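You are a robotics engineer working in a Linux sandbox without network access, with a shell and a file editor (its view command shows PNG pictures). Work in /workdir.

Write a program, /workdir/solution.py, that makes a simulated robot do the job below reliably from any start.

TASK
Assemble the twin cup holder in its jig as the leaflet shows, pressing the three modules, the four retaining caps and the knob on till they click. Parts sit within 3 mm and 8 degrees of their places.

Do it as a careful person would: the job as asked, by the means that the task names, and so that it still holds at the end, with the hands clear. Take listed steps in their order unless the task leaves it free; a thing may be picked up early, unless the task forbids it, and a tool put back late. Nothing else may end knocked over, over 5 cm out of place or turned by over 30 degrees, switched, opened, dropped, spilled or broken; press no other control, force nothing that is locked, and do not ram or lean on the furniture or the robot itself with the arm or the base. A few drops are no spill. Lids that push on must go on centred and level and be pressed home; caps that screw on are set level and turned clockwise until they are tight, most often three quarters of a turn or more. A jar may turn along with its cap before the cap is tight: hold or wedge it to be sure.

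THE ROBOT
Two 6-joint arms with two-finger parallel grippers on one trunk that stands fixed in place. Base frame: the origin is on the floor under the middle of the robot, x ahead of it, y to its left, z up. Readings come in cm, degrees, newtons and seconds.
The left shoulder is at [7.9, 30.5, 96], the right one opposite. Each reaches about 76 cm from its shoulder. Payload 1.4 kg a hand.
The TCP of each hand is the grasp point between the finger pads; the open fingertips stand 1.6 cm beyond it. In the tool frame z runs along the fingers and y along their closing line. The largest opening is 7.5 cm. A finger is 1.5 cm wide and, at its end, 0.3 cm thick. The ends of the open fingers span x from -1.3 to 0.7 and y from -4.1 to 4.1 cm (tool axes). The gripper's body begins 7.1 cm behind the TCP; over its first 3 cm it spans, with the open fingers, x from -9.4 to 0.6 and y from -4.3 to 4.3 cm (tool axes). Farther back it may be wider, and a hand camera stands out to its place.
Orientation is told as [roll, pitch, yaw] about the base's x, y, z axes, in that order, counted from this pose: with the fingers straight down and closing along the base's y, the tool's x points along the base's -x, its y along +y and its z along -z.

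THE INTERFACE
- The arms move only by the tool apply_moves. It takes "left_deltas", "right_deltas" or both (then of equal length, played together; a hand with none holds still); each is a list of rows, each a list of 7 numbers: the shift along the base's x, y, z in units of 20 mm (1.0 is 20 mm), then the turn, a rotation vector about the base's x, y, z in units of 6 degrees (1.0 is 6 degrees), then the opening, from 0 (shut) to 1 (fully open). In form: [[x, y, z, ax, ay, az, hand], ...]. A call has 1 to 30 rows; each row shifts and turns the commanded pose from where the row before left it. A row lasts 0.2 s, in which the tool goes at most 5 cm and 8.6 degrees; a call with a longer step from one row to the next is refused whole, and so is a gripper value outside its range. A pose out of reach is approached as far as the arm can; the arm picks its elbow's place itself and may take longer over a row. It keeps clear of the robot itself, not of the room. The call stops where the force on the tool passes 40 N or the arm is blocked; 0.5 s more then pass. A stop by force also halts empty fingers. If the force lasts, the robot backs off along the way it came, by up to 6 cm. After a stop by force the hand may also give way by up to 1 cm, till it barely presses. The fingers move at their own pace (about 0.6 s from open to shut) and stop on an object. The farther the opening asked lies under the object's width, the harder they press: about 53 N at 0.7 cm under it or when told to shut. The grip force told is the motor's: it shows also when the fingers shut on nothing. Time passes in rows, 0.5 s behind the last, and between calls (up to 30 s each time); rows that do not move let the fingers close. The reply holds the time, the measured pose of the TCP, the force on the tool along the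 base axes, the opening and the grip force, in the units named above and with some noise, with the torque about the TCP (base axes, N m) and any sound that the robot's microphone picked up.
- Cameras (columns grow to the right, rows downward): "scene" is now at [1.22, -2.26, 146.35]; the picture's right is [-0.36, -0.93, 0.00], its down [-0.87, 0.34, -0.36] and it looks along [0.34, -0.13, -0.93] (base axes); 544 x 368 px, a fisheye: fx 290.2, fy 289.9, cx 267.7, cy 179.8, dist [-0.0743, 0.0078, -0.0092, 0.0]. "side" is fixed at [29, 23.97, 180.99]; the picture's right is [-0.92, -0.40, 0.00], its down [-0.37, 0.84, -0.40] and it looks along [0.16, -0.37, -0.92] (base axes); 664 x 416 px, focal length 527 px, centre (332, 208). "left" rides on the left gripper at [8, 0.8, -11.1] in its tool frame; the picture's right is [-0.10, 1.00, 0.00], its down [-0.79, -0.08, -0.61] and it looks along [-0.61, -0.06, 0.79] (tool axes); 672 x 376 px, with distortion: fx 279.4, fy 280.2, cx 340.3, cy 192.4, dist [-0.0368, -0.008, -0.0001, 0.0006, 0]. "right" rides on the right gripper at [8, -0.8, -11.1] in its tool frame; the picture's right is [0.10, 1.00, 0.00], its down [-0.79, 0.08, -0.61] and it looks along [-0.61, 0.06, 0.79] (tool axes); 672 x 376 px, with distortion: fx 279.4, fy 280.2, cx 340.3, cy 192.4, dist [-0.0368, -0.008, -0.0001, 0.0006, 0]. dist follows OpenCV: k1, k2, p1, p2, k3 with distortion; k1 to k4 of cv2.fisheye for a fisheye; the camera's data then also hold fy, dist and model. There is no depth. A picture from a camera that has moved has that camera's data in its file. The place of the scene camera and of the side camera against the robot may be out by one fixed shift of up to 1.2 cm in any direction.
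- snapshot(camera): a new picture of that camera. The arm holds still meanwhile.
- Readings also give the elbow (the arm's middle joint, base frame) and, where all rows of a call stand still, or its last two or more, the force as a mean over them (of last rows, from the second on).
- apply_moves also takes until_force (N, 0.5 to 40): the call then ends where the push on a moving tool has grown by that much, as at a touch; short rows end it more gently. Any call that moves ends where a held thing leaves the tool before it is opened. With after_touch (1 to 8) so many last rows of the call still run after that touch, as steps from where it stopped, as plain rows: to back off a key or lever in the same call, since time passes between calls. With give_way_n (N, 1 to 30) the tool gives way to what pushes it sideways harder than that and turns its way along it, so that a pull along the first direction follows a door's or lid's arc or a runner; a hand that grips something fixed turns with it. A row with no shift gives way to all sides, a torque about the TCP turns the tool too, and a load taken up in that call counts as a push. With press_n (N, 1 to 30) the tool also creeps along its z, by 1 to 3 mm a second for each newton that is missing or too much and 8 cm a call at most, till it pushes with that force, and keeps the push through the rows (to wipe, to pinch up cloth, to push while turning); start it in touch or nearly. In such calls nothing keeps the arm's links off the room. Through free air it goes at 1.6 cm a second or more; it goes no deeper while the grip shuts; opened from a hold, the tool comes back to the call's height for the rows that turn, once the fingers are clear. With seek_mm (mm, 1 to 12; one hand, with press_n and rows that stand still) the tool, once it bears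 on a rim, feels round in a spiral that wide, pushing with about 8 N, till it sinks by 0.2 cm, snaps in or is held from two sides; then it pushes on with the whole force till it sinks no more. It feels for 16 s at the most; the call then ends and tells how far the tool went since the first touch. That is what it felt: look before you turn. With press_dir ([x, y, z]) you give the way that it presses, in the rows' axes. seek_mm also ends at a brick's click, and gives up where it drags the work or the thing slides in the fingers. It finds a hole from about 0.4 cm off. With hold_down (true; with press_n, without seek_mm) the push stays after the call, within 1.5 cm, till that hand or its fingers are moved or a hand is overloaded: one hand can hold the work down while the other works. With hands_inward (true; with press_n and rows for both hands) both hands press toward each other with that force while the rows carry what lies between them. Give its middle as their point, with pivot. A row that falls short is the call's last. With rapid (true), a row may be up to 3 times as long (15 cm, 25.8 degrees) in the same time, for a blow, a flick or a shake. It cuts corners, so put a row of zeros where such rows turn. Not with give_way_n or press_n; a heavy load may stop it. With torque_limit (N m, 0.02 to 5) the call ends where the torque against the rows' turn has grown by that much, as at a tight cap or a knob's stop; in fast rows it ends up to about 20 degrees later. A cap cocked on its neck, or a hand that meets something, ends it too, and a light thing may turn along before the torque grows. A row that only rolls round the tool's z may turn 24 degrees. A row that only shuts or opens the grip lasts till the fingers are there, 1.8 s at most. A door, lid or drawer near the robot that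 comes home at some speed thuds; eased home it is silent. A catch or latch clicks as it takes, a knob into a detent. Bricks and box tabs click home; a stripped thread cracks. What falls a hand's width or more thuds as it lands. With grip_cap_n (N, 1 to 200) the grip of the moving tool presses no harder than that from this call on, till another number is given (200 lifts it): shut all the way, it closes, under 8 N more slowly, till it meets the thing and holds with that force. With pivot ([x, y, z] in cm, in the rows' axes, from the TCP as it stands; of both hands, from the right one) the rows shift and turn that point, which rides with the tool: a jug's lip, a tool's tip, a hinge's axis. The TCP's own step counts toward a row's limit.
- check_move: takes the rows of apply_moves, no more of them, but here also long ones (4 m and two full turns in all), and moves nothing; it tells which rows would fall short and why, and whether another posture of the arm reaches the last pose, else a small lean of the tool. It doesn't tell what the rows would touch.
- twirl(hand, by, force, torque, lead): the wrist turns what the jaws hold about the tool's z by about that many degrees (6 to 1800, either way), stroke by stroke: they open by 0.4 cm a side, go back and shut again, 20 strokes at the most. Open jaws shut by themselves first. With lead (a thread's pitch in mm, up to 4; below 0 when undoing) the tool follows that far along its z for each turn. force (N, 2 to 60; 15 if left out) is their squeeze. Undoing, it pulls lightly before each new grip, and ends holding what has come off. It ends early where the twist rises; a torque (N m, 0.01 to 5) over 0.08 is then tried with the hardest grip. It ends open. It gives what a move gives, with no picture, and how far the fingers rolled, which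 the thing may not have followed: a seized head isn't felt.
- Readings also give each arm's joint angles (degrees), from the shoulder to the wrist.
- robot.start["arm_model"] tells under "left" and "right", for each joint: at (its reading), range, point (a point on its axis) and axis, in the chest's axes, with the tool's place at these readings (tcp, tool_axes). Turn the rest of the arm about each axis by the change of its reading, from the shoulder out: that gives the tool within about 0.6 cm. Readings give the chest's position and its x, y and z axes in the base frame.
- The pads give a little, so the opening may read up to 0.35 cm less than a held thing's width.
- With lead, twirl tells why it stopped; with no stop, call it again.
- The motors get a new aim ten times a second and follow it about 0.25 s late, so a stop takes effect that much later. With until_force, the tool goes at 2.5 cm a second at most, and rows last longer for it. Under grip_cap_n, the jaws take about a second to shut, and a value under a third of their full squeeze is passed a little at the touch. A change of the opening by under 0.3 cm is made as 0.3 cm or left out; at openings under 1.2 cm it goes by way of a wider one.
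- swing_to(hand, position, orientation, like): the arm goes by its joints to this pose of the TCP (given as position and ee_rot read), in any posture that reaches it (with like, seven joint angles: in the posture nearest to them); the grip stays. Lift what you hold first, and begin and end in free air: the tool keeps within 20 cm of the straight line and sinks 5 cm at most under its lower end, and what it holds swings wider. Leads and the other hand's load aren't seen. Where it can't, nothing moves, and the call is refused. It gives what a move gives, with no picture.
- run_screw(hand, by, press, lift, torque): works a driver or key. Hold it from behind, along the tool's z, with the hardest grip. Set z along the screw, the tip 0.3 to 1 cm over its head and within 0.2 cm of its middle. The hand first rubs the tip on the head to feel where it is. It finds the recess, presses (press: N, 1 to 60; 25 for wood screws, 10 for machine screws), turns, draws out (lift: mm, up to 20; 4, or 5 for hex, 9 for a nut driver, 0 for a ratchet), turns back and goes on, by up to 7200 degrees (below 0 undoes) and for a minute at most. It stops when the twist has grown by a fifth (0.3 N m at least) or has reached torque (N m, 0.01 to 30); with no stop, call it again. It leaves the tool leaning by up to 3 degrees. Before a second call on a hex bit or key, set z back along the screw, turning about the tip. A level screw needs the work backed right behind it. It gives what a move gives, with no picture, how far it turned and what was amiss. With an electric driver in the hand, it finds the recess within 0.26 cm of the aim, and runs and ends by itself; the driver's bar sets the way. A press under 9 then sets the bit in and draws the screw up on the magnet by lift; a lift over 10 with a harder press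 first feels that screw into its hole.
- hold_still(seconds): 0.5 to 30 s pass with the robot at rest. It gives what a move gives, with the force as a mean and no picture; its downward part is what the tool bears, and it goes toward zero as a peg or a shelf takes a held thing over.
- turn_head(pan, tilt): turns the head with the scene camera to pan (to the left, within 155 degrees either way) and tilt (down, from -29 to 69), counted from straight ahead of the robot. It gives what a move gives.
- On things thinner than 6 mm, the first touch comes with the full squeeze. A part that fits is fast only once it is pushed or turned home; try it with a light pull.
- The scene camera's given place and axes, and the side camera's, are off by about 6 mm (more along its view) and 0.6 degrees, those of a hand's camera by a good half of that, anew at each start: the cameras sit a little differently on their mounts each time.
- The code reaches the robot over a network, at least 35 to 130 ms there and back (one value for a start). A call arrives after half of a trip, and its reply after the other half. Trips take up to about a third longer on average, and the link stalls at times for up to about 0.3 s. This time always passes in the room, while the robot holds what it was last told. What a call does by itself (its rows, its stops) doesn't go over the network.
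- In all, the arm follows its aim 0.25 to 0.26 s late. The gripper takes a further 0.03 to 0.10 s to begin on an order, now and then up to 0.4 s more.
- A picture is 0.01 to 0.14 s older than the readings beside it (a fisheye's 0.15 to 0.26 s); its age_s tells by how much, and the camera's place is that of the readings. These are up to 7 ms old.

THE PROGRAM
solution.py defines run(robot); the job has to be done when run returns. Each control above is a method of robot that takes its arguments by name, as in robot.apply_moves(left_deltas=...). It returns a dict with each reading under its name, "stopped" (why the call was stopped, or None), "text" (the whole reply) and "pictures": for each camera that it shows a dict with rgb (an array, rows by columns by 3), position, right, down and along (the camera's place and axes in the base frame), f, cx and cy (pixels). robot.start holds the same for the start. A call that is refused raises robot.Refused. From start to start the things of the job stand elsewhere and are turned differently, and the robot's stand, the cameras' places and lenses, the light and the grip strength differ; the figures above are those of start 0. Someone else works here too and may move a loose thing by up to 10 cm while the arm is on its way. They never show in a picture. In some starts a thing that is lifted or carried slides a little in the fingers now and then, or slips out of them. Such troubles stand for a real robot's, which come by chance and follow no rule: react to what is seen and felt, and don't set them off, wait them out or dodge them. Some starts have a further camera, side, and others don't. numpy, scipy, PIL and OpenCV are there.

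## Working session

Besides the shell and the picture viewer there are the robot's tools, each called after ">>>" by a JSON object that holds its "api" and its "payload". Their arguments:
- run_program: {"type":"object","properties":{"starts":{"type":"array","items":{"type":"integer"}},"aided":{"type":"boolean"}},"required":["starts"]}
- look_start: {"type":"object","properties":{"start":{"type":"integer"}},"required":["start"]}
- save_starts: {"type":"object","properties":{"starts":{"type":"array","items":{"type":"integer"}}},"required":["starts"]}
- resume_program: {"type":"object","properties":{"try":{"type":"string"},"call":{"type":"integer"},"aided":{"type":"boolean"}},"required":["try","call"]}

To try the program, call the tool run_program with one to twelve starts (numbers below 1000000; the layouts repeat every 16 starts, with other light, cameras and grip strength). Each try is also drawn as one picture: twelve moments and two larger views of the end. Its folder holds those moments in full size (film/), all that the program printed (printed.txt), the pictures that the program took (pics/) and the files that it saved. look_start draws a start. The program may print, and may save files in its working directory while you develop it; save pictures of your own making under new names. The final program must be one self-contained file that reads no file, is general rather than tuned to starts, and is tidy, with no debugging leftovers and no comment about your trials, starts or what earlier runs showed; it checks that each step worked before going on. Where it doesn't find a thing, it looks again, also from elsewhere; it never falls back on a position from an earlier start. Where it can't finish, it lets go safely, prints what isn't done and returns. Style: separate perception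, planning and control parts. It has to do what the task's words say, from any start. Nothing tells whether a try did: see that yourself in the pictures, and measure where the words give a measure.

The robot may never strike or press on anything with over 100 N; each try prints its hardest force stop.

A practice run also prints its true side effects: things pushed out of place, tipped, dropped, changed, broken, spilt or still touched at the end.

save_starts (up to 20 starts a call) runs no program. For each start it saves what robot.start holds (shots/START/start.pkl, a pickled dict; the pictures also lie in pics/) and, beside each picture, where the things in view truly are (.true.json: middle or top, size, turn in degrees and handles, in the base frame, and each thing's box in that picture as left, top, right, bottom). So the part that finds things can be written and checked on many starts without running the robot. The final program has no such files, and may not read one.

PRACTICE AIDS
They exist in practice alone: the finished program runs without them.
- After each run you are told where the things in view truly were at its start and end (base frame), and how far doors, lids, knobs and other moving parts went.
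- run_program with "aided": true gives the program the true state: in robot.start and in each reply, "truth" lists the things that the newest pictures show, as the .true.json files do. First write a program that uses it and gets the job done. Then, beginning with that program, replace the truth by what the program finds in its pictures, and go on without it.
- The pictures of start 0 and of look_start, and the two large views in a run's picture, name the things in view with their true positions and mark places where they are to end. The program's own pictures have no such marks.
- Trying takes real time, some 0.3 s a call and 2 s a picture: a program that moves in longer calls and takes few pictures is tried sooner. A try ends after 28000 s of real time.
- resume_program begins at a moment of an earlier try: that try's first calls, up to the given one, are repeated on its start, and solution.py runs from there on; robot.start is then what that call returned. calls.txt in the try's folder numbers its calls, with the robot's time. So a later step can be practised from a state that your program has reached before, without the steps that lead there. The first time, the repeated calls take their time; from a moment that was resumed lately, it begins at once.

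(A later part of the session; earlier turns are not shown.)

```bash
cd /workdir/dev; cat src/30_parts.py
```

```text
# ======================================================================================
# Models: the cup holder
# ======================================================================================
# The housing's frame lies in the middle of its top face: x to the right, y to the back, z up.
# A part's frame lies in the middle of its underside, as it stands when fitted.

HOUSING_TOP = TABLE_Z + 6.0
WELL_X, WELL_RADIUS, WELL_DEPTH, POCKET_DEPTH = 5.7, 3.7, 5.0, 2.05
POSTS = [(x, y) for y in (4.4, -4.4) for x in (-10.0, 10.0)]
POCKET_ANGLES = {-1: (90, 180, 270), 1: (0, 90, 270)}
UPRIGHT_PROFILE = pose(rot(0, 90))      # lets a prism's outline stand in the x-z plane


def well_outline(side):
    half = [(3.673, 0.447), (4.055, 0.447), (4.055, 0.933), (5.445, 0.933)]
    pocket = np.array([(x, -y) for x, y in half] + half[::-1])
    pieces = []
    for angle in (0, 90, 180, 270):
        flat = rot(2, angle)[:2, :2]
        pieces.append(pocket @ flat.T if angle in POCKET_ANGLES[side] else flat[:, :1].T * WELL_RADIUS)
        pieces.append(arc(WELL_RADIUS, angle + 12, angle + 78))
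    return np.vstack(pieces) + (side * WELL_X, 0)


def housing_shape():
    outline = rounded(11.6, 5.9, 1.2)
    holes = [well_outline(-1), well_outline(1), rectangle(-0.735, 0.735, -1.035, 1.035),
             rectangle(-0.93, 0.93, 3.07, 4.93), rectangle(-1.24, 1.24, -5.04, -2.96)]
    wells = [circle(WELL_RADIUS, (x, 0)) for x in (-WELL_X, WELL_X)]
    floor = TABLE_Z - HOUSING_TOP
    prisms = [Prism(outline, -POCKET_DEPTH, 0, "grey", holes, spacing=0.25),
              Prism(outline, -WELL_DEPTH, -POCKET_DEPTH, "grey", wells),
              Prism(outline, floor, -WELL_DEPTH, "grey"),
              Prism(rectangle(-12.4, 12.4, -6.7, 6.7), floor, floor + 0.4, "grey")]
    for place in POSTS:
        prisms += [Prism(circle(0.68, place), 0, 0.8, "grey"), Prism(circle(0.3, place), 0.8, 2.5, "grey")]
    for x, angle in itertools.product((-WELL_X, WELL_X), (45, 135, 225, 315)):
        prisms.append(Prism(rectangle(4.42, 4.67, -0.35, 0.35), 0, 0.4, "grey", frame=pose(rot(2, angle), (x, 0, 0))))
    return Stencil(*prisms)


def mat_shape():
    half_moon = arc(2.46, -78, 78)
    return Shape(Prism(circle(3.55), 0, 0.9, "blue", [half_moon, -half_moon], bevel=0.2))


def finger_shape():
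    body = [(-0.65, 0), (0.65, 0), (0.65, 2.05), (0.15, 2.05), (0.15, 2.86), (-0.65, 2.86)]
    return Shape(Prism(body, -0.9, 0.9, "orange", frame=UPRIGHT_PROFILE),
                 Prism(circle(0.92, (0.75, 1.03), 30), -0.39, 0.39, "dark", frame=UPRIGHT_PROFILE))


def dimmer_shape():
    return Shape(Prism(rectangle(-0.9, 0.9, -0.9, 0.9), 0, 2.86, "green", bevel=0.1),
                 Prism(circle(0.29), 2.86, 4.55, "plain"))


def lamp_shape():
    return Shape(Prism(rectangle(-0.7, 0.7, -1.0, 1.0), 0, 2.86, "yellow", bevel=0.1),
                 Prism(rectangle(-0.71, 0.71, -0.27, 0.27), 2.1, 2.58, "plain"))


def charger_shape():
    return Shape(Prism(rectangle(-1.2, 1.2, -1.0, 1.0), 0, 3.99, "dark", bevel=0.1),
                 Prism(rectangle(-1.2, 1.2, -1.0, 1.0), 3.95, 4.0, "blue", [rectangle(-0.95, 0.95, -0.75, 0.75)]))


def ring_shape():
    return Shape(Prism(circle(4.35), 0, 0.8, "plain", [circle(3.75)], bevel=0.1))


def bezel_shape():
    holes = [circle(3.83, (x, 0)) for x in (-WELL_X, WELL_X)] + [circle(0.37, place) for place in POSTS]
    holes += [circle(0.45, (0, 4)), rectangle(-1.32, 1.32, -5.12, -2.88)]
    return Shape(Prism(rounded(11.6, 5.9, 1.2), 0, 0.8, "dark", holes, spacing=0.25))


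def cap_shape():
    return Shape(Prism(circle(0.79), 0, 1.2, "plain", bevel=0.1, spacing=0.15))


def knob_shape():
    return Shape(Prism(circle(1.04), 0, 1.5, "plain", bevel=0.1, spacing=0.15))


@dataclass
class Grip:
    """A way to pinch a part: the closing direction, the width, the point between the pads, and its drawback.

    Flat parts are pinched as low as the table allows, whatever the height of that point.
    """
    axis: np.ndarray
    width: float
    point: tuple
    cost: float = 0.0


@dataclass(eq=False)
class Kind:
    """A kind of part: its shape, its places in the housing, how it can lie and where it can be gripped."""
    name: str
    shape: Shape
    places: list
    folds: int          # its symmetry about z; 0 if it is round
    downs: list         # the directions in its frame that point down when it lies stably, upright first
    grips: list
    entry: float        # how far above its place it first meets the housing
    spare: float = 0.0  # how far above its place it may be let go
    clicks: bool = False

    def __post_init__(self):
        self.colour, self.height = self.shape.prisms[0].colour, self.shape.vertices[:, 2].max()
        self.flat = self.height < 1
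        self.symmetries = pose(rot(2, np.arange(0, 360, 360 / (self.folds or 24))))
        self.rests = []
        for down in self.downs:
            axis = np.cross(down, -Z_AXIS)
            lying = turn(90 * axis if axis.any() else 180 * X_AXIS * (down[2] > 0))
            middle = lying @ self.shape.centre
            self.rests.append(pose(lying, (-middle[0], -middle[1], TABLE_Z - (self.shape.vertices @ lying[2]).min())))

    def lying(self, rest, yaw, place):
        """Its pose on the table in one of its rests, with its middle over a place."""
        return pose(rot(2, yaw), (place[0], place[1], 0)) @ self.rests[rest]

    def yaws(self, rest, step):
        """The unlike turns that it can have in one of its rests."""
        if not self.downs[rest][2]:
            return np.arange(0, 360, step)
        return np.arange(0, 360 / self.folds, step) if self.folds else np.zeros(1)


def kinds_of_parts():
    """The kinds of parts by name, in the order of the leaflet."""
    x, y, z = np.eye(3)
    pockets = [pose(rot(2, angle), (side * WELL_X, 0, -POCKET_DEPTH)) @ pose(rot(2, 180), (4.75, 0, 0))
               for side, angles in POCKET_ANGLES.items() for angle in angles]

    def rim(angles, radius, width, cost, centre=(0, 0, 0)):
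        return [Grip(rot(2, angle) @ x, width, rot(2, angle) @ x * radius + centre, cost) for angle in angles]

    def askew(grip, axis, angles):
        """The grip with its closing line turned; friction keeps the part from turning into line."""
        return [Grip(rot(axis, angle) @ grip.axis, grip.width + abs(angle) / (33 if axis == 2 else 120), grip.point,
                     grip.cost + abs(angle) / 6) for angle in angles]

    def tall(axis, width, heights):
        return [Grip(axis, width, (0, 0, height), cost) for height, cost in zip(heights, (0.6, 0.3, 0, 0.3))]

    webs = [Grip(x, 3.74, (0, 0, 0))] + askew(Grip(y, 0.78, (0, -5.51, 0), 3.0), 0, (0, 5, 10, 15, 20))
    for u in (-1, 1):
        webs += askew(Grip(x, 2.07, (10.565 * u, 0, 0), 3.5), 2, (0, -10, 10, -20, 20))
        for v in (-1, 1):
            webs += askew(Grip(y, 2.07, (WELL_X * u, 4.865 * v, 0), 3.0), 0, (0, -6 * v, -12 * v))

    kinds = [
        Kind("mat", mat_shape(), [shift(s * WELL_X, 0, -WELL_DEPTH) for s in (-1, 1)], 2, [-z],
             [Grip(x, 1.04, (0, 0, 0)), *rim((-50, -25, 0, 25, 50), 3.0, 1.1, 0.5)], WELL_DEPTH, 1.5),
        Kind("grip finger", finger_shape(), pockets, 1, [-z, -x, y, -y, z],
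             [Grip(y, 1.8, (-0.2, 0, 2.6), 0.6), Grip(y, 1.8, (-0.1, 0, 2.2), 0.2), Grip(y, 1.8, (0, 0, 1.75)),
              Grip(y, 1.8, (0, 0, 1.0), 0.3), Grip(x, 0.8, (-0.25, 0, 2.6), 0.8), Grip(x, 0.8, (-0.25, 0, 2.8), 1.3)],
             POCKET_DEPTH, 1.0),
        Kind("dimmer", dimmer_shape(), [shift(0, 4, -POCKET_DEPTH)], 4, [-z, x],
             tall(x, 1.8, (2.6, 2.25, 1.75, 0.9)), POCKET_DEPTH, 1.0, True),
        Kind("lamp", lamp_shape(), [shift(0, 0, -POCKET_DEPTH)], 2, [-z, x, y, z],
             tall(x, 1.4, (2.6, 2.25, 1.75, 0.9)) + tall(y, 2.0, (2.6, 2.25, 1.75, 0.9)), POCKET_DEPTH, 1.0, True),
        Kind("charger", charger_shape(), [shift(0, -4, -POCKET_DEPTH)], 2, [-z, y, x, z],
             tall(x, 2.4, (3.5, 2.9, 2.0, 0.9)) + tall(y, 2.0, (3.5, 2.9, 2.0, 0.9)), POCKET_DEPTH, 1.0, True),
        Kind("ring", ring_shape(), [shift(s * WELL_X) for s in (-1, 1)], 0, [-z], rim([0], 4.05, 0.6, 0.0), 0.4),
        Kind("bezel", bezel_shape(), [shift(z=0.8)], 1, [-z], webs, 1.7),
        Kind("cap", cap_shape(), [shift(*place, 1.6) for place in POSTS], 0, [-z, z, x],
             [Grip(x, 1.6, (0, 0, 0.75)), Grip(x, 1.6, (0, 0, 0.95), 0.5)], 0.9, 0.0, True),
        Kind("knob", knob_shape(), [shift(0, 4, 1.7)], 0, [-z, z, x],
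             [Grip(x, 2.1, (0, 0, 0.85)), Grip(x, 2.1, (0, 0, 1.2), 0.5)], 0.8, 0.0, True)]
    return {kind.name: kind for kind in kinds}


HOUSING = housing_shape()
KINDS = kinds_of_parts()
```

```bash
cd /workdir/dev; cat src/40_edges.py src/45_search.py src/47_finding.py
```

```text
# ======================================================================================
# Perception: pictures and edge fitting
# ======================================================================================

class Picture:
    """One camera picture with its lens model and the camera's pose in the base frame."""

    def __init__(self, data, where=None):
        self.rgb = np.ascontiguousarray(data["rgb"])
        self.size = np.array(self.rgb.shape[1::-1])
        self.focal = np.array([data["f"], data.get("fy", data["f"])])
        self.middle = np.array([data["cx"], data["cy"]])
        self.lens, self.dist = data.get("model"), data.get("dist")
        told = pose(np.array([data["right"], data["down"], data["along"]]).T, data["position"])
        self.pose = told if where is None else where
        self.tone = self.rgb.astype(np.float32)
        self.covered = np.zeros(self.rgb.shape[:2], np.uint8)

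    def _distort(self, flat):
        x, y = flat[..., 0], flat[..., 1]
        r2 = x * x + y * y
        if self.lens == "fisheye":
            r = np.sqrt(r2) + 1e-9
            t = np.arctan(r)
            return flat * (t * (1 + sum(k * t ** (2 * i + 2) for i, k in enumerate(self.dist))) / r)[..., None]
        if self.lens == "radial":
            k1, k2, p1, p2, k3 = self.dist
            q = np.minimum(r2, 3.5)
            scale = 1 + q * (k1 + q * (k2 + q * k3))
            return np.stack([x * scale + 2 * p1 * x * y + p2 * (r2 + 2 * x * x),
                             y * scale + p1 * (r2 + 2 * y * y) + 2 * p2 * x * y], -1)
        return flat

    def project(self, points):
        local = (points - self.pose[:3, 3]) @ self.pose[:3, :3]
        return self._distort(local[..., :2] / np.maximum(local[..., 2:], 1e-2)) * self.focal + self.middle

    def rays(self, pixels):
        """Directions in the base frame along which the pixels look."""
        wanted = (np.asarray(pixels, float) - self.middle) / self.focal
        flat = wanted.copy()
        for _ in range(30):
            flat += wanted - self._distort(flat)
        return unit(np.concatenate([flat, np.ones_like(flat[..., :1])], -1) @ self.pose[:3, :3].T)

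    def at_height(self, pixels, height):
        rays, eye = self.rays(pixels), self.pose[:3, 3]
        return eye + rays * (height - eye[2]) / np.minimum(rays[..., 2:], -1e-3)

    def shows(self, pixels, border=3):
        """Which pixels lie in the picture and off the robot's own hand."""
        inside = ((pixels > border) & (pixels < self.size - 1 - border)).all(-1)
        index = np.clip(pixels + 0.5, 0, self.size - 1).astype(int)
        return inside & (self.covered[index[..., 1], index[..., 0]] == 0)

    def sample(self, image, pixels, method=cv2.INTER_LINEAR):
        grid = pixels.astype(np.float32).reshape(len(pixels), -1, 2)
        values = cv2.remap(image, grid[..., 0], grid[..., 1], method, borderMode=cv2.BORDER_REPLICATE)
        return values.reshape(pixels.shape[:-1] + image.shape[2:])

    def normals(self, points, tangents):
        """Pixels of edge points, and the unit normals of the edges in the picture."""
        pixels = self.project(points)
        along = unit(self.project(points + 0.01 * tangents) - pixels)
        return pixels, along[..., ::-1] * (1, -1)

    def slopes(self, points, normals):
        """Pixels that each point moves along its normal for each cm along the base axes."""
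        pixels = self.project(points)
        return np.stack([((self.project(points + 0.01 * axis) - pixels) * normals).sum(1) / 0.01
                         for axis in np.eye(3)], 1)

    def cover_hand(self, tool, opening):
        """Marks the pixels that the camera's own gripper hides."""
        body = np.array(list(itertools.product((0.8, -9.0), (-4.5, 4.5), (-6.7, -10.0))))
        for corners in (*on_both_fingers(FINGER_POINT, opening), *on_both_fingers(FINGER_ROOT, opening), body):
            outline = cv2.convexHull(np.int32(np.clip(self.project(carry(tool, corners)), -2000, 2000)))
            cv2.fillConvexPoly(self.covered, outline, 1)
        self.covered = cv2.dilate(self.covered, np.ones((5, 5), np.uint8))

    def shadow_of(self, bodies):
        """The pixels that the (shape, pose) pairs fill, holes and all."""
        filled = np.zeros_like(self.covered)
        for shape, where in bodies:
            for prism in shape.prisms:
                corners = carry(where, prism.vertices())
                ahead = corners[(corners - self.pose[:3, 3]) @ self.pose[:3, 2] > 1]
                if len(ahead):
                    cv2.fillConvexPoly(filled, cv2.convexHull(np.int32(np.clip(self.project(ahead), -2000, 2000))), 1)
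        return filled > 0

    def edge_strength(self, pixels, normals, reach):
        """Offsets along the normals, how fast tone and colour change there, and the brightness there."""
        offsets = np.arange(-reach - 1, reach + 1.01, 0.5)
        line = pixels[:, None] + offsets[:, None] * normals[:, None]
        along = (normals[:, ::-1] * (1, -1))[:, None]
        profile = sum(self.sample(self.tone, line + k * along, cv2.INTER_CUBIC) for k in (-1, 0, 1)) / 3
        slope = (profile[:, 4:] - profile[:, :-4]) / 2
        grey = slope.mean(2)
        change = np.sqrt(grey ** 2 + 2 * ((slope - grey[..., None]) ** 2).mean(2))
        return offsets[2:-2], change, profile[:, 2:-2].mean(2) + 25

    def find_edges(self, pixels, normals, reach):
        """For each point the offset of the likeliest edge along its normal, and that edge's strength."""
        offsets, change, level = self.edge_strength(pixels, normals, reach)
        peaks = np.zeros_like(change)
        inner = change[:, 1:-1]
        peaks[:, 1:-1] = inner / level[:, 1:-1] * ((inner > change[:, :-2]) & (inner >= change[:, 2:]))
        best = (np.sqrt(peaks) * np.exp(-(offsets / reach) ** 2)).argmax(1).clip(1, len(offsets) - 2)
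        row = np.arange(len(pixels))
        before, peak, after = (change[row, best + k] for k in (-1, 0, 1))
        fine = 0.25 * (before - after) / np.minimum(before - 2 * peak + after, -1e-9)
        return offsets[best] + np.clip(fine, -0.5, 0.5), peaks[row, best]


@dataclass
class Fit:
    pose: np.ndarray
    support: float = 0.0        # share of the edges in view that the picture bears out
    count: int = 0              # edge points in view
    information: np.ndarray = None


EDGE_FLOOR = 0.018


def edges_in_view(picture, shape, where, others=()):
    """Indices of the shape's edge points that neither it nor the other (shape, pose) pairs hide."""
    eye = picture.pose[:3, 3]
    index = shape.seen_edges(carry(inverse(where), eye))
    index = index[picture.shows(picture.project(carry(where, shape.points[index])))]
    for other, there in others:
        into = inverse(there)
        index = index[~other.hides(carry(into @ where, shape.points[index]), carry(into, eye))]
    return index


def spread(shifts, turns, axes=None):
    """Information matrix of a pose known to these deviations, along the given axes."""
    root = np.diag(1 / np.r_[np.broadcast_to(shifts, 3), np.broadcast_to(turns, 3)])
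    if axes is not None:
        root = root @ np.kron(np.eye(2), axes.T)
    return root.T @ root


def robust_step(slopes, offsets, trust, reach, prior, strayed):
    """The step that best explains the offsets that agree with each other, and its information matrix."""
    step = np.zeros(6)
    for width in (1.0, 0.5, 0.3, 0.2, 0.2):
        weights = trust / (1 + ((offsets - slopes @ step) / (width * reach)) ** 2)
        information = slopes.T @ (slopes * weights[:, None])
        step = np.linalg.solve(information + prior, slopes.T @ (weights * offsets) - prior @ strayed)
    return step, information


def fit_edges(picture, shape, start, prior, others=(), reaches=(6, 4, 3, 2, 2), expected=None):
    """Pose at which the shape's edges best match the picture; prior holds it to the expected pose."""
    expected = start if expected is None else expected
    now, index = start, ()
    for count, reach in enumerate(reaches):
        if count in (0, 2):
            index = edges_in_view(picture, shape, now, others)
        if len(index) < 8:
            return Fit(start)
        points = carry(now, shape.points[index])
        pixels, normals = picture.normals(points, shape.tangents[index] @ now[:3, :3].T)
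        offsets, strength = picture.find_edges(pixels, normals, reach)
        by_point = picture.slopes(points, normals)
        slopes = np.c_[by_point, np.cross(points - now[:3, 3], by_point) * DEG]
        trust = np.clip(strength / EDGE_FLOOR - 0.6, 0, 2) / 2 / (0.5 + 0.1 * reach) ** 2
        step, information = robust_step(slopes, offsets, trust, reach, prior, gap(now, expected))
        now = nudge(now, step)
    borne_out = (np.abs(offsets - slopes @ step) < 0.7) & (strength > EDGE_FLOOR)
    return Fit(now, borne_out.mean(), len(index), information)


# ======================================================================================
# Perception: searching for outlines
# ======================================================================================

class PlanView:
    """A picture as seen from straight above on a level plane, and the edges in it."""

    def __init__(self, picture, low, high, height, cell):
        self.low, self.cell = np.asarray(low, float), cell
        xs, ys = (np.arange(a, b, cell) for a, b in zip(low, high))
        self.points = np.stack(np.broadcast_arrays(xs[None], ys[:, None], height), -1)
        self.pixels = picture.project(self.points)
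        self.valid = picture.shows(self.pixels, 1).astype(np.float32)
        self.grey = picture.sample(picture.tone, self.pixels).mean(2)

    def edge_field(self, blur, full=0.04):
        """Each cell's edge as a vector at twice its angle, of length one at full contrast."""
        tone = cv2.GaussianBlur(np.log(self.grey + 25), (0, 0), blur)
        across, down = (cv2.Sobel(tone, -1, *order) * (blur / 8) for order in ((1, 0), (0, 1)))
        square = across ** 2 + down ** 2
        scale = self.valid / (square + full ** 2)
        return (across ** 2 - down ** 2) * scale, 2 * across * down * scale

    def match(self, field, points, tangents):
        """How well the edges bear out an outline whose origin lies at each cell, from -1 to 1."""
        half = int(np.abs(points[:, :2]).max() / self.cell) + 2
        cells = np.rint(points[:, :2] / self.cell).astype(int) + half
        angle = 2 * np.arctan2(tangents[:, 0], -tangents[:, 1])
        sums = []
        for image, weights in zip((*field, self.valid), (np.cos(angle), np.sin(angle), 1.0)):
            kernel = np.zeros((2 * half + 1,) * 2, np.float32)
            np.add.at(kernel, (cells[:, 1], cells[:, 0]), weights)
            sums.append(cv2.filter2D(image, -1, kernel, borderType=cv2.BORDER_CONSTANT))
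        return (sums[0] + sums[1]) / np.maximum(sums[2], 0.6 * len(points))

    def peaks(self, score, floor, apart, most):
        """The cells of the highest separate peaks."""
        size = 2 * int(apart / self.cell) + 1
        rows, columns = np.nonzero((score == cv2.dilate(score, np.ones((size, size), np.uint8))) & (score > floor))
        order = np.argsort(-score[rows, columns])[:most]
        return list(zip(rows[order], columns[order]))


def search_outline(picture, shape, low, high, levels, yaws, cell, most=3):
    """The likeliest level poses of a shape, by the rims of its top face, with that face at one of the levels."""
    top = shape.prisms[0].high
    rim = (np.abs(shape.points[:, 2] - top) < 1e-3)
    found = []
    for level in levels:
        view = PlanView(picture, low, high, level, cell)
        field = view.edge_field(1.3)
        for yaw in yaws:
            turned = rot(2, yaw)
            score = view.match(field, shape.points[rim] @ turned.T, shape.tangents[rim] @ turned.T)
            found += [(score[k], pose(turned, view.points[k] - top * Z_AXIS)) for k in view.peaks(score, 0, 3, 1)]
    found.sort(key=lambda item: -item[0])
    return found[:most]


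def fit_housing(picture, expected, doubt, hiders=()):
    """The housing's pose in a picture whose camera is known to about doubt (cm, at the housing)."""
    prior = spread(2 * doubt + 0.2, 3 * doubt + 0.5)
    best = fit_edges(picture, HOUSING, expected, prior, hiders) if doubt < 0.6 else Fit(expected)
    if best.support < 0.6:
        reach = 14 + 2 * doubt
        levels = expected[2, 3] + np.array([0, -0.8, 0.8]) * doubt
        yaws = heading(expected) + np.linspace(-3, 3, 5) * min(doubt, 3)
        for _, start in search_outline(picture, HOUSING, expected[:2, 3] - reach, expected[:2, 3] + reach,
                                       levels, yaws, 0.25):
            fit = fit_edges(picture, HOUSING, start, prior, hiders, (10, 8, 6, 4, 3, 2, 2))
            if norm(gap(fit.pose, expected)[:3]) < 2 + 4 * doubt:
                best = max(best, fit, key=lambda f: f.support)
    return best


def fit_camera_mount(picture, mount, opening):
    """The camera's pose in the tool frame, from the outlines of the dark fingers against what lies behind."""
    pieces = [(a + (b - a) * t, unit(b - a), outward) for line, outward in ((FINGER_FRONT, 1), (FINGER_BACK, -1))
              for a, b in zip(line, line[1:]) for t in (0.125, 0.375, 0.625, 0.875)]
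    points, tangents, outward = (np.array(column) for column in zip(*pieces))
    points = on_both_fingers(points, opening).reshape(-1, 3)
    tangents, outward = on_both_fingers(tangents, 0).reshape(-1, 3), np.r_[outward, -outward]
    prior, now, grey = spread(0.3, 0.25), mount, picture.tone.mean(2)
    for reach in (16, 10, 6, 3, 2, 2):
        picture.pose = now
        pixels, normals = picture.normals(points, tangents)
        normals *= np.sign(((picture.project(points + 0.01 * outward[:, None] * Y_AXIS) - pixels) * normals)
                           .sum(1, keepdims=True))
        offsets = np.arange(-reach - 1, reach + 1.01, 0.25)
        profile = picture.sample(grey, pixels[:, None] + offsets[:, None] * normals[:, None], cv2.INTER_CUBIC)
        rise, offsets = profile[:, 8:] - profile[:, :-8], offsets[4:-4]
        best = (rise * np.exp(-0.5 * (offsets / reach) ** 2)).argmax(1)
        by_point = -picture.slopes(points, normals)
        slopes = np.c_[by_point, np.cross(points - now[:3, 3], by_point) * DEG]
        trust = (rise.max(1) > 12) / 0.5 ** 2
        step, information = robust_step(slopes, offsets[best], trust, reach, prior, gap(now, mount))
        now = nudge(now, step)
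    return Fit(now, np.mean((np.abs(offsets[best] - slopes @ step) < 0.7) & (trust > 0)), len(points), information)


# ======================================================================================
# Perception: finding the parts
# ======================================================================================

HUES = {"orange": (5, 36), "yellow": (40, 68), "green": (100, 170), "blue": (190, 240)}
COLOURS = ["plain", "dark", *HUES]


def colour_map(picture):
    """Each pixel's index in COLOURS, judged against the light table."""
    tone = cv2.GaussianBlur(picture.tone, (0, 0), 0.7)
    few = tone[::4, ::4].reshape(-1, 3)
    grey = few.mean(1)
    white = np.median(few[(np.ptp(few, axis=1) < 0.35 * grey) & (grey >= np.median(grey))], 0)
    hue, saturation, value = cv2.split(cv2.cvtColor(tone * (white.mean() / white), cv2.COLOR_RGB2HSV))
    around = cv2.morphologyEx(cv2.resize(value, None, fx=0.25, fy=0.25, interpolation=cv2.INTER_AREA),
                              cv2.MORPH_CLOSE, np.ones((25, 25), np.uint8))
    colours = (value < 0.52 * cv2.resize(around, value.shape[::-1])).astype(np.uint8)
    vivid = (saturation > 0.33) & (saturation * value > 22)
    for name, (low, high) in HUES.items():
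        colours[vivid & (hue > low) & (hue < high)] = COLOURS.index(name)
    return colours


@dataclass(eq=False)
class Sighting:
    kind: Kind
    fit: Fit
    score: float
    distance: float
    margin: float = 1.0     # by how much it beats the best unlike pose

    @property
    def middle(self):
        return carry(self.fit.pose, self.kind.shape.centre)


class Finder:
    """Finds parts in one picture. Hiders are (shape, pose) pairs that may stand in the way."""

    def __init__(self, picture, hiders=()):
        self.picture, self.hiders, self.eye = picture, list(hiders), picture.pose[:3, 3]
        self.colours = colour_map(picture)

    def _skin_in_view(self, shape, poses):
        """For a stack of poses: the pixels of the skin points, the area each shows, and the colour there."""
        points = carry(poses, shape.skin)
        toward = self.eye - points
        depth = -toward @ self.picture.pose[:3, 2]
        facing = np.maximum((shape.skin_normals @ np.swapaxes(poses[..., :3, :3], -1, -2) * toward).sum(-1), 0)
        area = facing * (shape.prisms[0].spacing * self.picture.focal[0]) ** 2 / np.maximum(depth, 1) ** 3
        pixels = self.picture.project(points)
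        index = np.clip(pixels + 0.5, 0, self.picture.size - 1).astype(int)
        return pixels, area * self.picture.shows(pixels, 1), self.colours[index[..., 1], index[..., 0]]

    @staticmethod
    def _agreement(shape, area, seen):
        """The share of the main colour's area that shows it, and a bonus or malus for the other colours."""
        main = shape.prisms[0].colour
        shares = []
        for colour in dict.fromkeys(p.colour for p in shape.prisms):
            own = area * (shape.colours == colour)
            right = seen == COLOURS.index(colour) if colour in (main, "blue", "dark") else seen != COLOURS.index(main)
            if colour == main == "plain":
                right = seen <= 1
            shares.append(((own * right).sum(-1) / np.maximum(own.sum(-1), 1e-6), own.sum(-1) / (area.sum(-1) + 1e-6)))
        return shares[0][0], sum((share - 0.7) * np.minimum(12 * part, 0.5) for share, part in shares[1:])

    def judge(self, kind, start, prior, reaches=(5, 3, 2, 2), expected=None):
        """Fits the part from a pose, and scores it by its edges and its colours (from 0 to about 1)."""
        shape = kind.shape
        near = [(other, there) for other, there in self.hiders
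                if segment_gap(there[:3, 3], self.eye, start[:3, 3]) < other.radius + shape.radius + 1]
        fit = fit_edges(self.picture, shape, start, prior, near, reaches, expected)
        _, area, seen = self._skin_in_view(shape, fit.pose)
        facing = np.flatnonzero(area > 0)
        for other, there in [(shape, fit.pose), *near]:
            into = inverse(there)
            area[facing[other.hides(carry(into @ fit.pose, shape.skin[facing]), carry(into, self.eye))]] = 0
        share, bonus = self._agreement(shape, area, seen)
        in_view = min(1.0, fit.count / (0.6 * len(shape.seen_edges(carry(inverse(fit.pose), self.eye))) + 1))
        score = (fit.support * share + 0.5 * bonus) * in_view
        return Sighting(kind, fit, score, norm(carry(fit.pose, shape.centre) - self.eye))

    def on_table(self, kind, starts, doubt=0.25):
        """The best fit among poses on the table, with its margin over those that lie another way."""
        found = sorted((self.judge(kind, start, spread((1, 1, doubt), (0.7, 0.7, 12))) for start in starts),
                       key=lambda s: -s.score)
        unlike = [s for s in found if turn_between(kind, s.fit.pose, found[0].fit.pose) > 25]
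        found[0].margin = found[0].score - unlike[0].score if unlike else 1.0
        return found[0]

    def _poses_for_blob(self, kind, pixels, rests, most=6):
        """The poses on the table at which the part best covers a blob of its colour."""
        shape, centre, poses = kind.shape, pixels.mean(0), []
        main = shape.colours == kind.colour
        for rest in rests:
            height = carry(kind.rests[rest], shape.centre)[2]
            place = self.picture.at_height(centre, height)
            stack = kind.lying(rest, kind.yaws(rest, 15.0), place)
            shown, area, _ = self._skin_in_view(shape, stack)
            middles = (shown * (area * main)[..., None]).sum(1) / ((area * main).sum(1, keepdims=True) + 1e-6)
            stack[:, :3, 3] += place - self.picture.at_height(middles, height)
            poses.append(stack)
        poses = np.concatenate(poses)
        _, area, seen = self._skin_in_view(shape, poses)
        share, bonus = self._agreement(shape, area, seen)
        size = (area * main).sum(1)
        scores = share * size / np.maximum(size + len(pixels) - share * size, size) + 0.5 * bonus
        chosen = []
        for k in np.argsort(-scores):
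            if len(chosen) < most and scores[k] > 0.35 and all(turn_between(kind, poses[k], c) > 25 for c in chosen):
                chosen.append(poses[k])
        return chosen

    def _by_colour(self, kind, low, high, rests):
        mask = (self.colours == COLOURS.index(kind.colour)) & (self.picture.covered == 0)
        if kind.colour == "dark":
            mask &= ~self.picture.shadow_of(self.hiders)
        _, labels, stats, centres = cv2.connectedComponentsWithStats(
            cv2.morphologyEx(mask.astype(np.uint8), cv2.MORPH_OPEN, np.ones((2, 2), np.uint8), anchor=(0, 0)))
        places = self.picture.at_height(centres, TABLE_Z + 1.2)
        depth = (places - self.eye) @ self.picture.pose[:3, 2]
        usual = len(kind.shape.skin) / 4 * (kind.shape.prisms[0].spacing * self.picture.focal[0]) ** 2
        sizes = stats[:, cv2.CC_STAT_AREA] / (usual * norm(places - self.eye, axis=1) / depth ** 3)
        for k in np.flatnonzero((places[:, :2] > low).all(1) & (places[:, :2] < high).all(1)
                                & (sizes > 0.25) & (sizes < 3.5)):
            pixels = np.argwhere(labels == k)[:, ::-1].astype(float)
            pieces = [pixels]
            if sizes[k] > 1.2 and len(kind.places) > 1:
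                along = (pixels - pixels.mean(0)) @ np.linalg.svd(pixels - pixels.mean(0), False)[2][0]
                pieces += [pixels[along < 0], pixels[along >= 0]]
            yield from filter(None, (self._poses_for_blob(kind, piece, rests) for piece in pieces))

    def _by_outline(self, kind, low, high):
        top = kind.shape.prisms[0].high
        rim = np.abs(kind.shape.points[:, 2] - top) < 1e-3
        small = kind.shape.radius < 2
        view = PlanView(self.picture, low, high, TABLE_Z + top, 0.13 if small else 0.25)
        field = view.edge_field(1.2, 0.012 if kind.colour == "plain" else 0.04)
        yaws = np.arange(0, 180, 15 if kind.shape.radius < 6 else 4) if kind.folds else [0]
        scores = np.array([view.match(field, kind.shape.points[rim] @ rot(2, yaw).T,
                                      kind.shape.tangents[rim] @ rot(2, yaw).T) for yaw in yaws])
        for cell in view.peaks(scores.max(0), 0.3 if small else 0.22, 1.2 if small else 3, 2 * len(kind.places) + 6):
            yaw = yaws[scores[:, cell[0], cell[1]].argmax()]
            yield [kind.lying(0, yaw + half, view.points[cell]) for half in ((0, 180) if kind.folds == 1 else (0,))]

    def find(self, kind, low, high, tumbled=False, doubt=0.25):
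        """Sightings of a kind on the table, between two corners; tumbled ones may lie any way."""
        if kind.colour == "plain" or kind.shape.radius > 3:
            candidates = self._by_outline(kind, low, high)
        else:
            usual = [1] if kind.clicks else []
            candidates = self._by_colour(kind, low, high, range(len(kind.rests)) if tumbled else [0, *usual])
        found = []
        for sighting in sorted((self.on_table(kind, starts, doubt) for starts in candidates), key=lambda s: -s.score):
            if sighting.score > 0.3 and all(norm(sighting.middle - s.middle) > 1.3 for s in found):
                found.append(sighting)
        return found


def segment_gap(point, start, end):
    along = np.clip((point - start) @ (end - start) / ((end - start) @ (end - start)), 0, 1)
    return norm(start + along * (end - start) - point)


def turn_between(kind, a, b):
    """The angle between two poses of a part, its symmetry allowed for."""
    traces = np.einsum("sij,ij->s", a[:3, :3] @ kind.symmetries[:, :3, :3], b[:3, :3])
    return np.arccos(np.clip((traces.max() - 1) / 2, -1, 1)) / DEG
```

```bash
cd /workdir/dev; cat src/50_calibration.py src/55_world.py src/57_watch.py src/60_clearance.py
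```

```text
# ======================================================================================
# Perception: where the hand truly is
# ======================================================================================

class Calibration:
    """How one arm's true joints and camera differ from its readings, learned from known things in view.

    The values are a shift of the arm's base, a step of the camera on its mount, and for each joint
    an offset, the play toward its last motion, the sag under load and the play toward that load.
    """

    USUAL = np.r_[np.zeros(15), -0.18, -0.07, -0.03, -0.02, -0.08, -0.05, 0, 0.09, 0, 0.35, 0.2, 0, 0, 0, 0, 0.02, 0.05, 0]
    DOUBT = np.r_[3, 3, 0.2, np.full(6, np.inf), 2, 1.5, 1.5, 4, 3, 3, np.full(6, 0.05),
                  0.01, 0.04, 0.1, 0.2, 0.2, 0.2, 0.01, 0.01, 0.01, 0.05, 0.05, 0.05]
    SCATTER = np.diag([0.04, 0.04, 0.04, 0.12, 0.12, 0.12]) ** 2

    def __init__(self, hand, mount):
        self.hand, self.mount = hand, mount.pose
        self.values, self.views = self.USUAL.copy(), []
        self.local = np.eye(4)      # a last correction, good near the posture of the latest view
        unsure = np.linalg.inv(mount.information + spread(0.3, 0.25)) + np.linalg.inv(spread(0.05, 0.1))
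        self.prior = np.diag(self.DOUBT ** -2.0)
        self.prior[3:9, 3:9] = np.linalg.inv(unsure)

    def _traits(self, q, trend):
        load = weight_torques(self.hand, q)
        return np.stack([np.ones_like(load), trend + 0 * load, load, np.tanh(load / 0.05)], -2)

    def _tool(self, values, q, traits):
        return shift(*values[:3]) @ forward(self.hand, q + (values[9:].reshape(4, 6) * traits).sum(-2))

    def tool(self, q, trend):
        """The tool's true pose at these readings, the joints having last moved with that trend."""
        return self.local @ self._tool(self.values, q, self._traits(q, trend))

    def camera(self):
        """The camera's true pose in the tool frame."""
        return nudge(self.mount, self.values[3:9])

    def rough_readings(self, tool):
        return backward(self.hand, shift(*-self.values[:3]) @ tool) - self.values[9:15]

    def rough_tools(self, q):
        return shift(*self.values[:3]) @ forward(self.hand, q + self.values[9:15])

    def readings(self, tool, trend=0.0):
        """The joint readings at which the tool truly has that pose, or comes nearest to it."""
        true = backward(self.hand, shift(*-self.values[:3]) @ inverse(self.local) @ tool, least_bend=10.0)
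        return true - (self.values[9:].reshape(4, 6) * self._traits(true - self.values[9:15], trend)).sum(-2)

    def learn(self, q, trend, picture, fit, truth, unsure=0.0):
        """Takes in that a thing fitted in the picture truly has a pose (known but for the variances unsure)."""
        camera = truth @ inverse(fit.pose) @ picture.pose
        to_camera = lever(camera[:3, 3] - truth[:3, 3])
        variance = np.linalg.inv(fit.information + spread(50, 100)) + np.eye(6) * unsure
        weight = np.linalg.cholesky(np.linalg.inv(to_camera @ variance @ to_camera.T + self.SCATTER)).T
        self.views.append((q, self._traits(q, trend), camera, weight))
        self.views = self.views[:15] + self.views[15:][-60:]
        qs, traits, cameras, weights = (np.array(column) for column in zip(*self.views))

        def misfit(values):
            errors = gap(self._tool(values, qs, traits) @ nudge(self.mount, values[3:9]), cameras)
            return (weights @ errors[..., None])[..., 0]

        errors = misfit(self.values)
        slopes = np.stack([misfit(self.values + step) - errors for step in np.eye(len(self.values)) * 0.01], -1) * 100
        trust = np.ones(len(qs))
        for _ in range(4):
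            weighted = (slopes * trust[:, None, None]).reshape(-1, len(self.values))
            step = -np.linalg.solve(weighted.T @ slopes.reshape(weighted.shape) + self.prior,
                                    weighted.T @ errors.ravel() + self.prior @ (self.values - self.USUAL))
            trust = 1 / (1 + ((errors + slopes @ step) ** 2).sum(1) / 25)
        self.values, self.local = self.values + step, np.eye(4)
        seen = self.tool(q, trend) @ self.camera() @ inverse(camera) @ truth
        known = np.linalg.inv(variance)
        left = np.linalg.solve(known + spread(0.2, 0.2), known @ gap(seen, truth))
        self.local = truth @ inverse(nudge(truth, left))


# ======================================================================================
# Perception: what is known of the job
# ======================================================================================

@dataclass(eq=False)
class Part:
    kind: Kind
    pose: np.ndarray
    place: int = None       # the index of its place in the housing, once it is there

    @property
    def middle(self):
        return carry(self.pose, self.kind.shape.centre)


class World:
    """The housing's pose, the parts found so far, and the ground that they take up."""

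    def __init__(self, housing):
        self.housing, self.parts = housing, []
        self.ground = carry(housing, HOUSING.vertices)[:, :2]

    def add(self, part):
        self.parts.append(part)
        points = np.vstack([self.ground, carry(part.pose, part.kind.shape.vertices)[:, :2]])
        self.ground = cv2.convexHull(np.float32(points))[:, 0]

    def bodies(self, without=None):
        return [(HOUSING, self.housing)] + [(p.kind.shape, p.pose) for p in self.parts if p is not without]

    def fitted(self, without=None):
        """The parts in the housing that may hide some of its top face."""
        return [(p.kind.shape, p.pose) for p in self.parts
                if p.place is not None and p is not without and p.kind.name != "mat"]

    def free_places(self, kind):
        taken = {p.place for p in self.parts if p.kind is kind}
        return [k for k in range(len(kind.places)) if k not in taken]


# ======================================================================================
# Perception: looking with a hand's camera
# ======================================================================================

@dataclass
class Hold:
    """A part in a hand, and its pose in the tool frame."""
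    arm: "Arm"
    part: Part
    pose: np.ndarray
    width: float

    @property
    def now(self):
        return self.arm.tool @ self.pose


def most_like(kind, found, expected):
    """Of the poses that are alike for the part, the one nearest to the expected pose."""
    if not kind.folds:
        swing = np.cross(expected[:3, 2], found[:3, 2])
        return pose(turn(unit(swing) * np.arctan2(norm(swing), expected[:3, 2] @ found[:3, 2]) / DEG)
                    @ expected[:3, :3], found[:3, 3]) if expected[:3, 2] @ found[:3, 2] > -0.9 else found
    alike = found @ kind.symmetries
    return alike[np.einsum("sij,ij->s", alike[:, :3, :3], expected[:3, :3]).argmax()]


class Watcher:
    """Keeps the world, the holds and the calibrations in step with what the hands' cameras show."""

    def __init__(self, world):
        self.world = world

    def anchor(self, arm, picture, hiders=(), without=None, doubt=0.3):
        """Places the arm and its picture against the housing, or against the bezel once that covers it."""
        world = self.world
        cover = [p for p in world.parts if p.kind.name == "bezel" and p.place is not None and p is not without]
        hiders = list(hiders) + [body for body in world.fitted(without) if body[0] is not KINDS["bezel"].shape]
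        if cover:
            truth = cover[0].pose
            fit = fit_edges(picture, cover[0].kind.shape, truth, spread(0.6, 1.0), hiders)
        else:
            truth, fit = world.housing, fit_housing(picture, world.housing, doubt, hiders)
        log('  anchor', dump('anchor', picture, ('bezel' if cover else 'H', fit.pose)), fit.support, fit.count, gap(fit.pose, truth))  #dbg
        if fit.support < (0.45 if cover else 0.65) or fit.count < 100:
            return False
        arm.calibration.learn(arm.q, arm.trend, picture, fit, truth)
        arm.place(picture)
        return True

    def in_hand(self, hold, picture, loose=1.0, hiders=()):
        """Refines a hold. One view tells little of the depth, so that is kept as it was."""
        tool, kind = hold.arm.tool, hold.part.kind
        flat_sides = kind.folds and not kind.flat
        turns = (0.3, 3, 0.3) if flat_sides else (2, 3, 2)
        pinch = carry(tool, PAD)
        about_pinch = lever(pinch - hold.now[:3, 3])
        prior = spread(np.array([0.15, 0.03, 0.15]) * loose, np.array(turns) * loose, tool[:3, :3])
        ray = np.r_[unit(pinch - picture.pose[:3, 3]), 0, 0, 0]
        prior = about_pinch.T @ (prior + np.outer(ray, ray) / 0.02 ** 2) @ about_pinch
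        sighting = Finder(picture, hiders).judge(kind, hold.now, prior, (8, 5, 3, 2, 2) if kind.flat else (6, 4, 3, 2, 2))
        found = inverse(tool) @ most_like(kind, sighting.fit.pose, hold.now)
        log('  held', dump('held', picture, (kind.name, sighting.fit.pose)), sighting.score, sighting.fit.support, sighting.fit.count, gap(found, hold.pose))  #dbg
        if sighting.fit.support > 0.35:
            hold.pose = found
        return sighting

    def over_housing(self, hold, loose=0.5):
        """Looks at the held part and the housing together."""
        picture = hold.arm.look()
        anchored = self.anchor(hold.arm, picture, [(hold.part.kind.shape, hold.now)], hold.part)
        self.in_hand(hold, picture, loose, [(HOUSING, self.world.housing)])
        return anchored

    def on_table(self, arm, part, wide=False):
        """The best sighting of a part that should lie below the hand."""
        picture = arm.look()
        finder, kind = Finder(picture, self.world.bodies(part)), part.kind
        best = finder.on_table(kind, [part.pose])
        if wide or best.score < 0.6:
            reach = 2.5 + kind.shape.radius * kind.flat
            found = [s for s in finder.find(kind, part.middle[:2] - reach, part.middle[:2] + reach)
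                     if norm(s.middle - part.middle) < 3]
            best = max([best, *found], key=lambda s: s.score)
        log('  locate', kind.name, dump('locate', picture, (kind.name, best.fit.pose)), best.score, best.margin, gap(most_like(kind, best.fit.pose, part.pose), part.pose))  #dbg
        return best

    def in_place(self, arm, part, place):
        """The sighting of a part in the housing, and its step from its place."""
        picture, kind = arm.look(), part.kind
        self.anchor(arm, picture, [(kind.shape, part.pose)], part)
        goal = most_like(kind, self.world.housing @ kind.places[place], part.pose)
        finder = Finder(picture, [(HOUSING, self.world.housing), *self.world.fitted(part)])
        prior = spread((0.15, 0.15, 0.5), (2, 2, 3)) if kind.flat else spread((0.04, 0.04, 0.5), 1.0)
        best = max((finder.judge(kind, lifted(goal, height), prior, (4, 3, 2, 2))
                    for height in np.arange(0, min(kind.entry, 1.7) + 0.1, 0.4)), key=lambda s: s.fit.support)
        step = gap(most_like(kind, best.fit.pose, goal), goal)
        log('  placed', dump('placed', picture, (kind.name, best.fit.pose)), best.score, best.fit.support, best.fit.count, step)  #dbg
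        return best, step


# ======================================================================================
# Planning: clearance
# ======================================================================================

PARK = {hand: pose(attitude(0), (26, 33 * side, 99)) for hand, side in SIDE.items()}
NEVER = 1e3     # the cost of what can't be done


class Area:
    """The convex hull of some places."""

    def __init__(self, places):
        corners = cv2.convexHull(np.float32(places)[:, :2])[:, 0]
        corners = cv2.approxPolyDP(corners, 0.3, True)[:, 0]
        self.normals = unit(np.roll(corners, -1, 0) - corners)[:, ::-1] * (1, -1)
        self.offsets = (self.normals * corners).sum(1)

    def beyond(self, points):
        """How far the points lie outside, as seen from above."""
        return (points[..., :2] @ self.normals.T - self.offsets).max(-1)


class Relief:
    """The heights of the things on the table, on a grid, widened by three margins."""

    LOW, CELL, SIZE = np.array([10.0, -75.0]), 0.125, np.array([680, 1080])
    TIGHT, NEAR, WIDE = range(3)

    def __init__(self, bodies):
        heights = np.full(self.SIZE, TABLE_Z - 0.1, np.float32)      # the soft arm may graze the table
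        for shape, where in bodies:
            points = carry(where, shape.skin)
            np.maximum.at(heights, self._cells(points), points[:, 2].astype(np.float32))
        self.layers = [cv2.dilate(heights, np.ones((size, size), np.uint8)) for size in (3, 7, 17)]

    def _cells(self, points):
        cells = np.clip((points[..., :2] - self.LOW) / self.CELL, 0, self.SIZE - 1).astype(np.int32)
        return cells[..., 0], cells[..., 1]

    def height(self, points, layer):
        return self.layers[layer][self._cells(points)]

    def clearance(self, points, layer):
        """The least height of each cloud of points over the relief."""
        return (points[..., 2] - self.height(points, layer)).min(-1)


class Space:
    """Rates the poses of the hands by the arms' reach, by the things on the table and by the room.

    Nothing is known of the room beyond the area in which the job's things lie, so the hands keep to it.
    """

    def __init__(self, relief, ground, calibrations):
        self.relief, self.calibrations = relief, calibrations
        self.air = {hand: Area(np.vstack([ground, BASE[hand][:2] + circle(12, step=45),
                                          PARK[hand][:2, 3] + circle(12, step=45)])) for hand in HANDS}

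    def posture_cost(self, hand, tools):
        q = self.calibrations[hand].rough_readings(tools)
        room = np.minimum(q - JOINT_LOW, JOINT_HIGH - q) / (1, 1, 3.5, 1, 1, 1)
        cost = (np.maximum(12 - room, 0) ** 2).sum(-1) / 20
        return np.where(room.min(-1) > 4, cost, NEVER), q

    def body_points(self, hand, tools, q):
        """Points on the gripper's body, the camera and the wrist."""
        (_, _, _, centre), wrist, _ = links(hand, q + self.calibrations[hand].values[9:15])
        wrist = pose(wrist, centre + self.calibrations[hand].values[:3])
        return np.concatenate([carry(tools, BODY_CLOUD), carry(wrist, WRIST_CLOUD)], -2)

    def body_cost(self, hand, tools, q, margin=0.7):
        points = self.body_points(hand, tools, q)
        free = self.relief.clearance(points, Relief.WIDE) - margin
        outside = self.air[hand].beyond(points).max(-1)
        other = PARK[HANDS[1 - HANDS.index(hand)]][:2, 3]
        apart = norm(np.maximum((points[..., :2] - other) * (1, -SIDE[hand]) * (1, -1), 0), axis=-1).min(-1)
        cost = np.maximum(1 - free, 0) + 0.4 * np.maximum(outside - 1.5, 0) ** 2
        return np.where((free > 0) & (apart > 18), cost, NEVER)

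    def finger_cost(self, tools, openings):
        points = finger_points(tools, openings)
        tight, near = (self.relief.clearance(points, layer) for layer in (Relief.TIGHT, Relief.NEAR))
        return np.where(tight > -0.06, 1.5 * (near < -0.06), NEVER)

    def cost(self, hand, tools, openings=None, lift=3.0):
        """The cost of each tool pose in a stack, reached from above; the fingers count if openings are given."""
        cost, q = self.posture_cost(hand, tools)
        live = np.flatnonzero(cost < NEVER)
        cost[live] = np.maximum(cost[live], self.posture_cost(hand, lifted(tools[live], lift))[0])
        for chunk in np.array_split(live, len(live) // 2000 + 1):
            cost[chunk] += self.body_cost(hand, tools[chunk], q[chunk])
            if openings is not None:
                chunk = chunk[cost[chunk] < NEVER]
                cost[chunk] += self.finger_cost(tools[chunk], np.broadcast_to(openings, len(tools))[chunk])
        return cost
```

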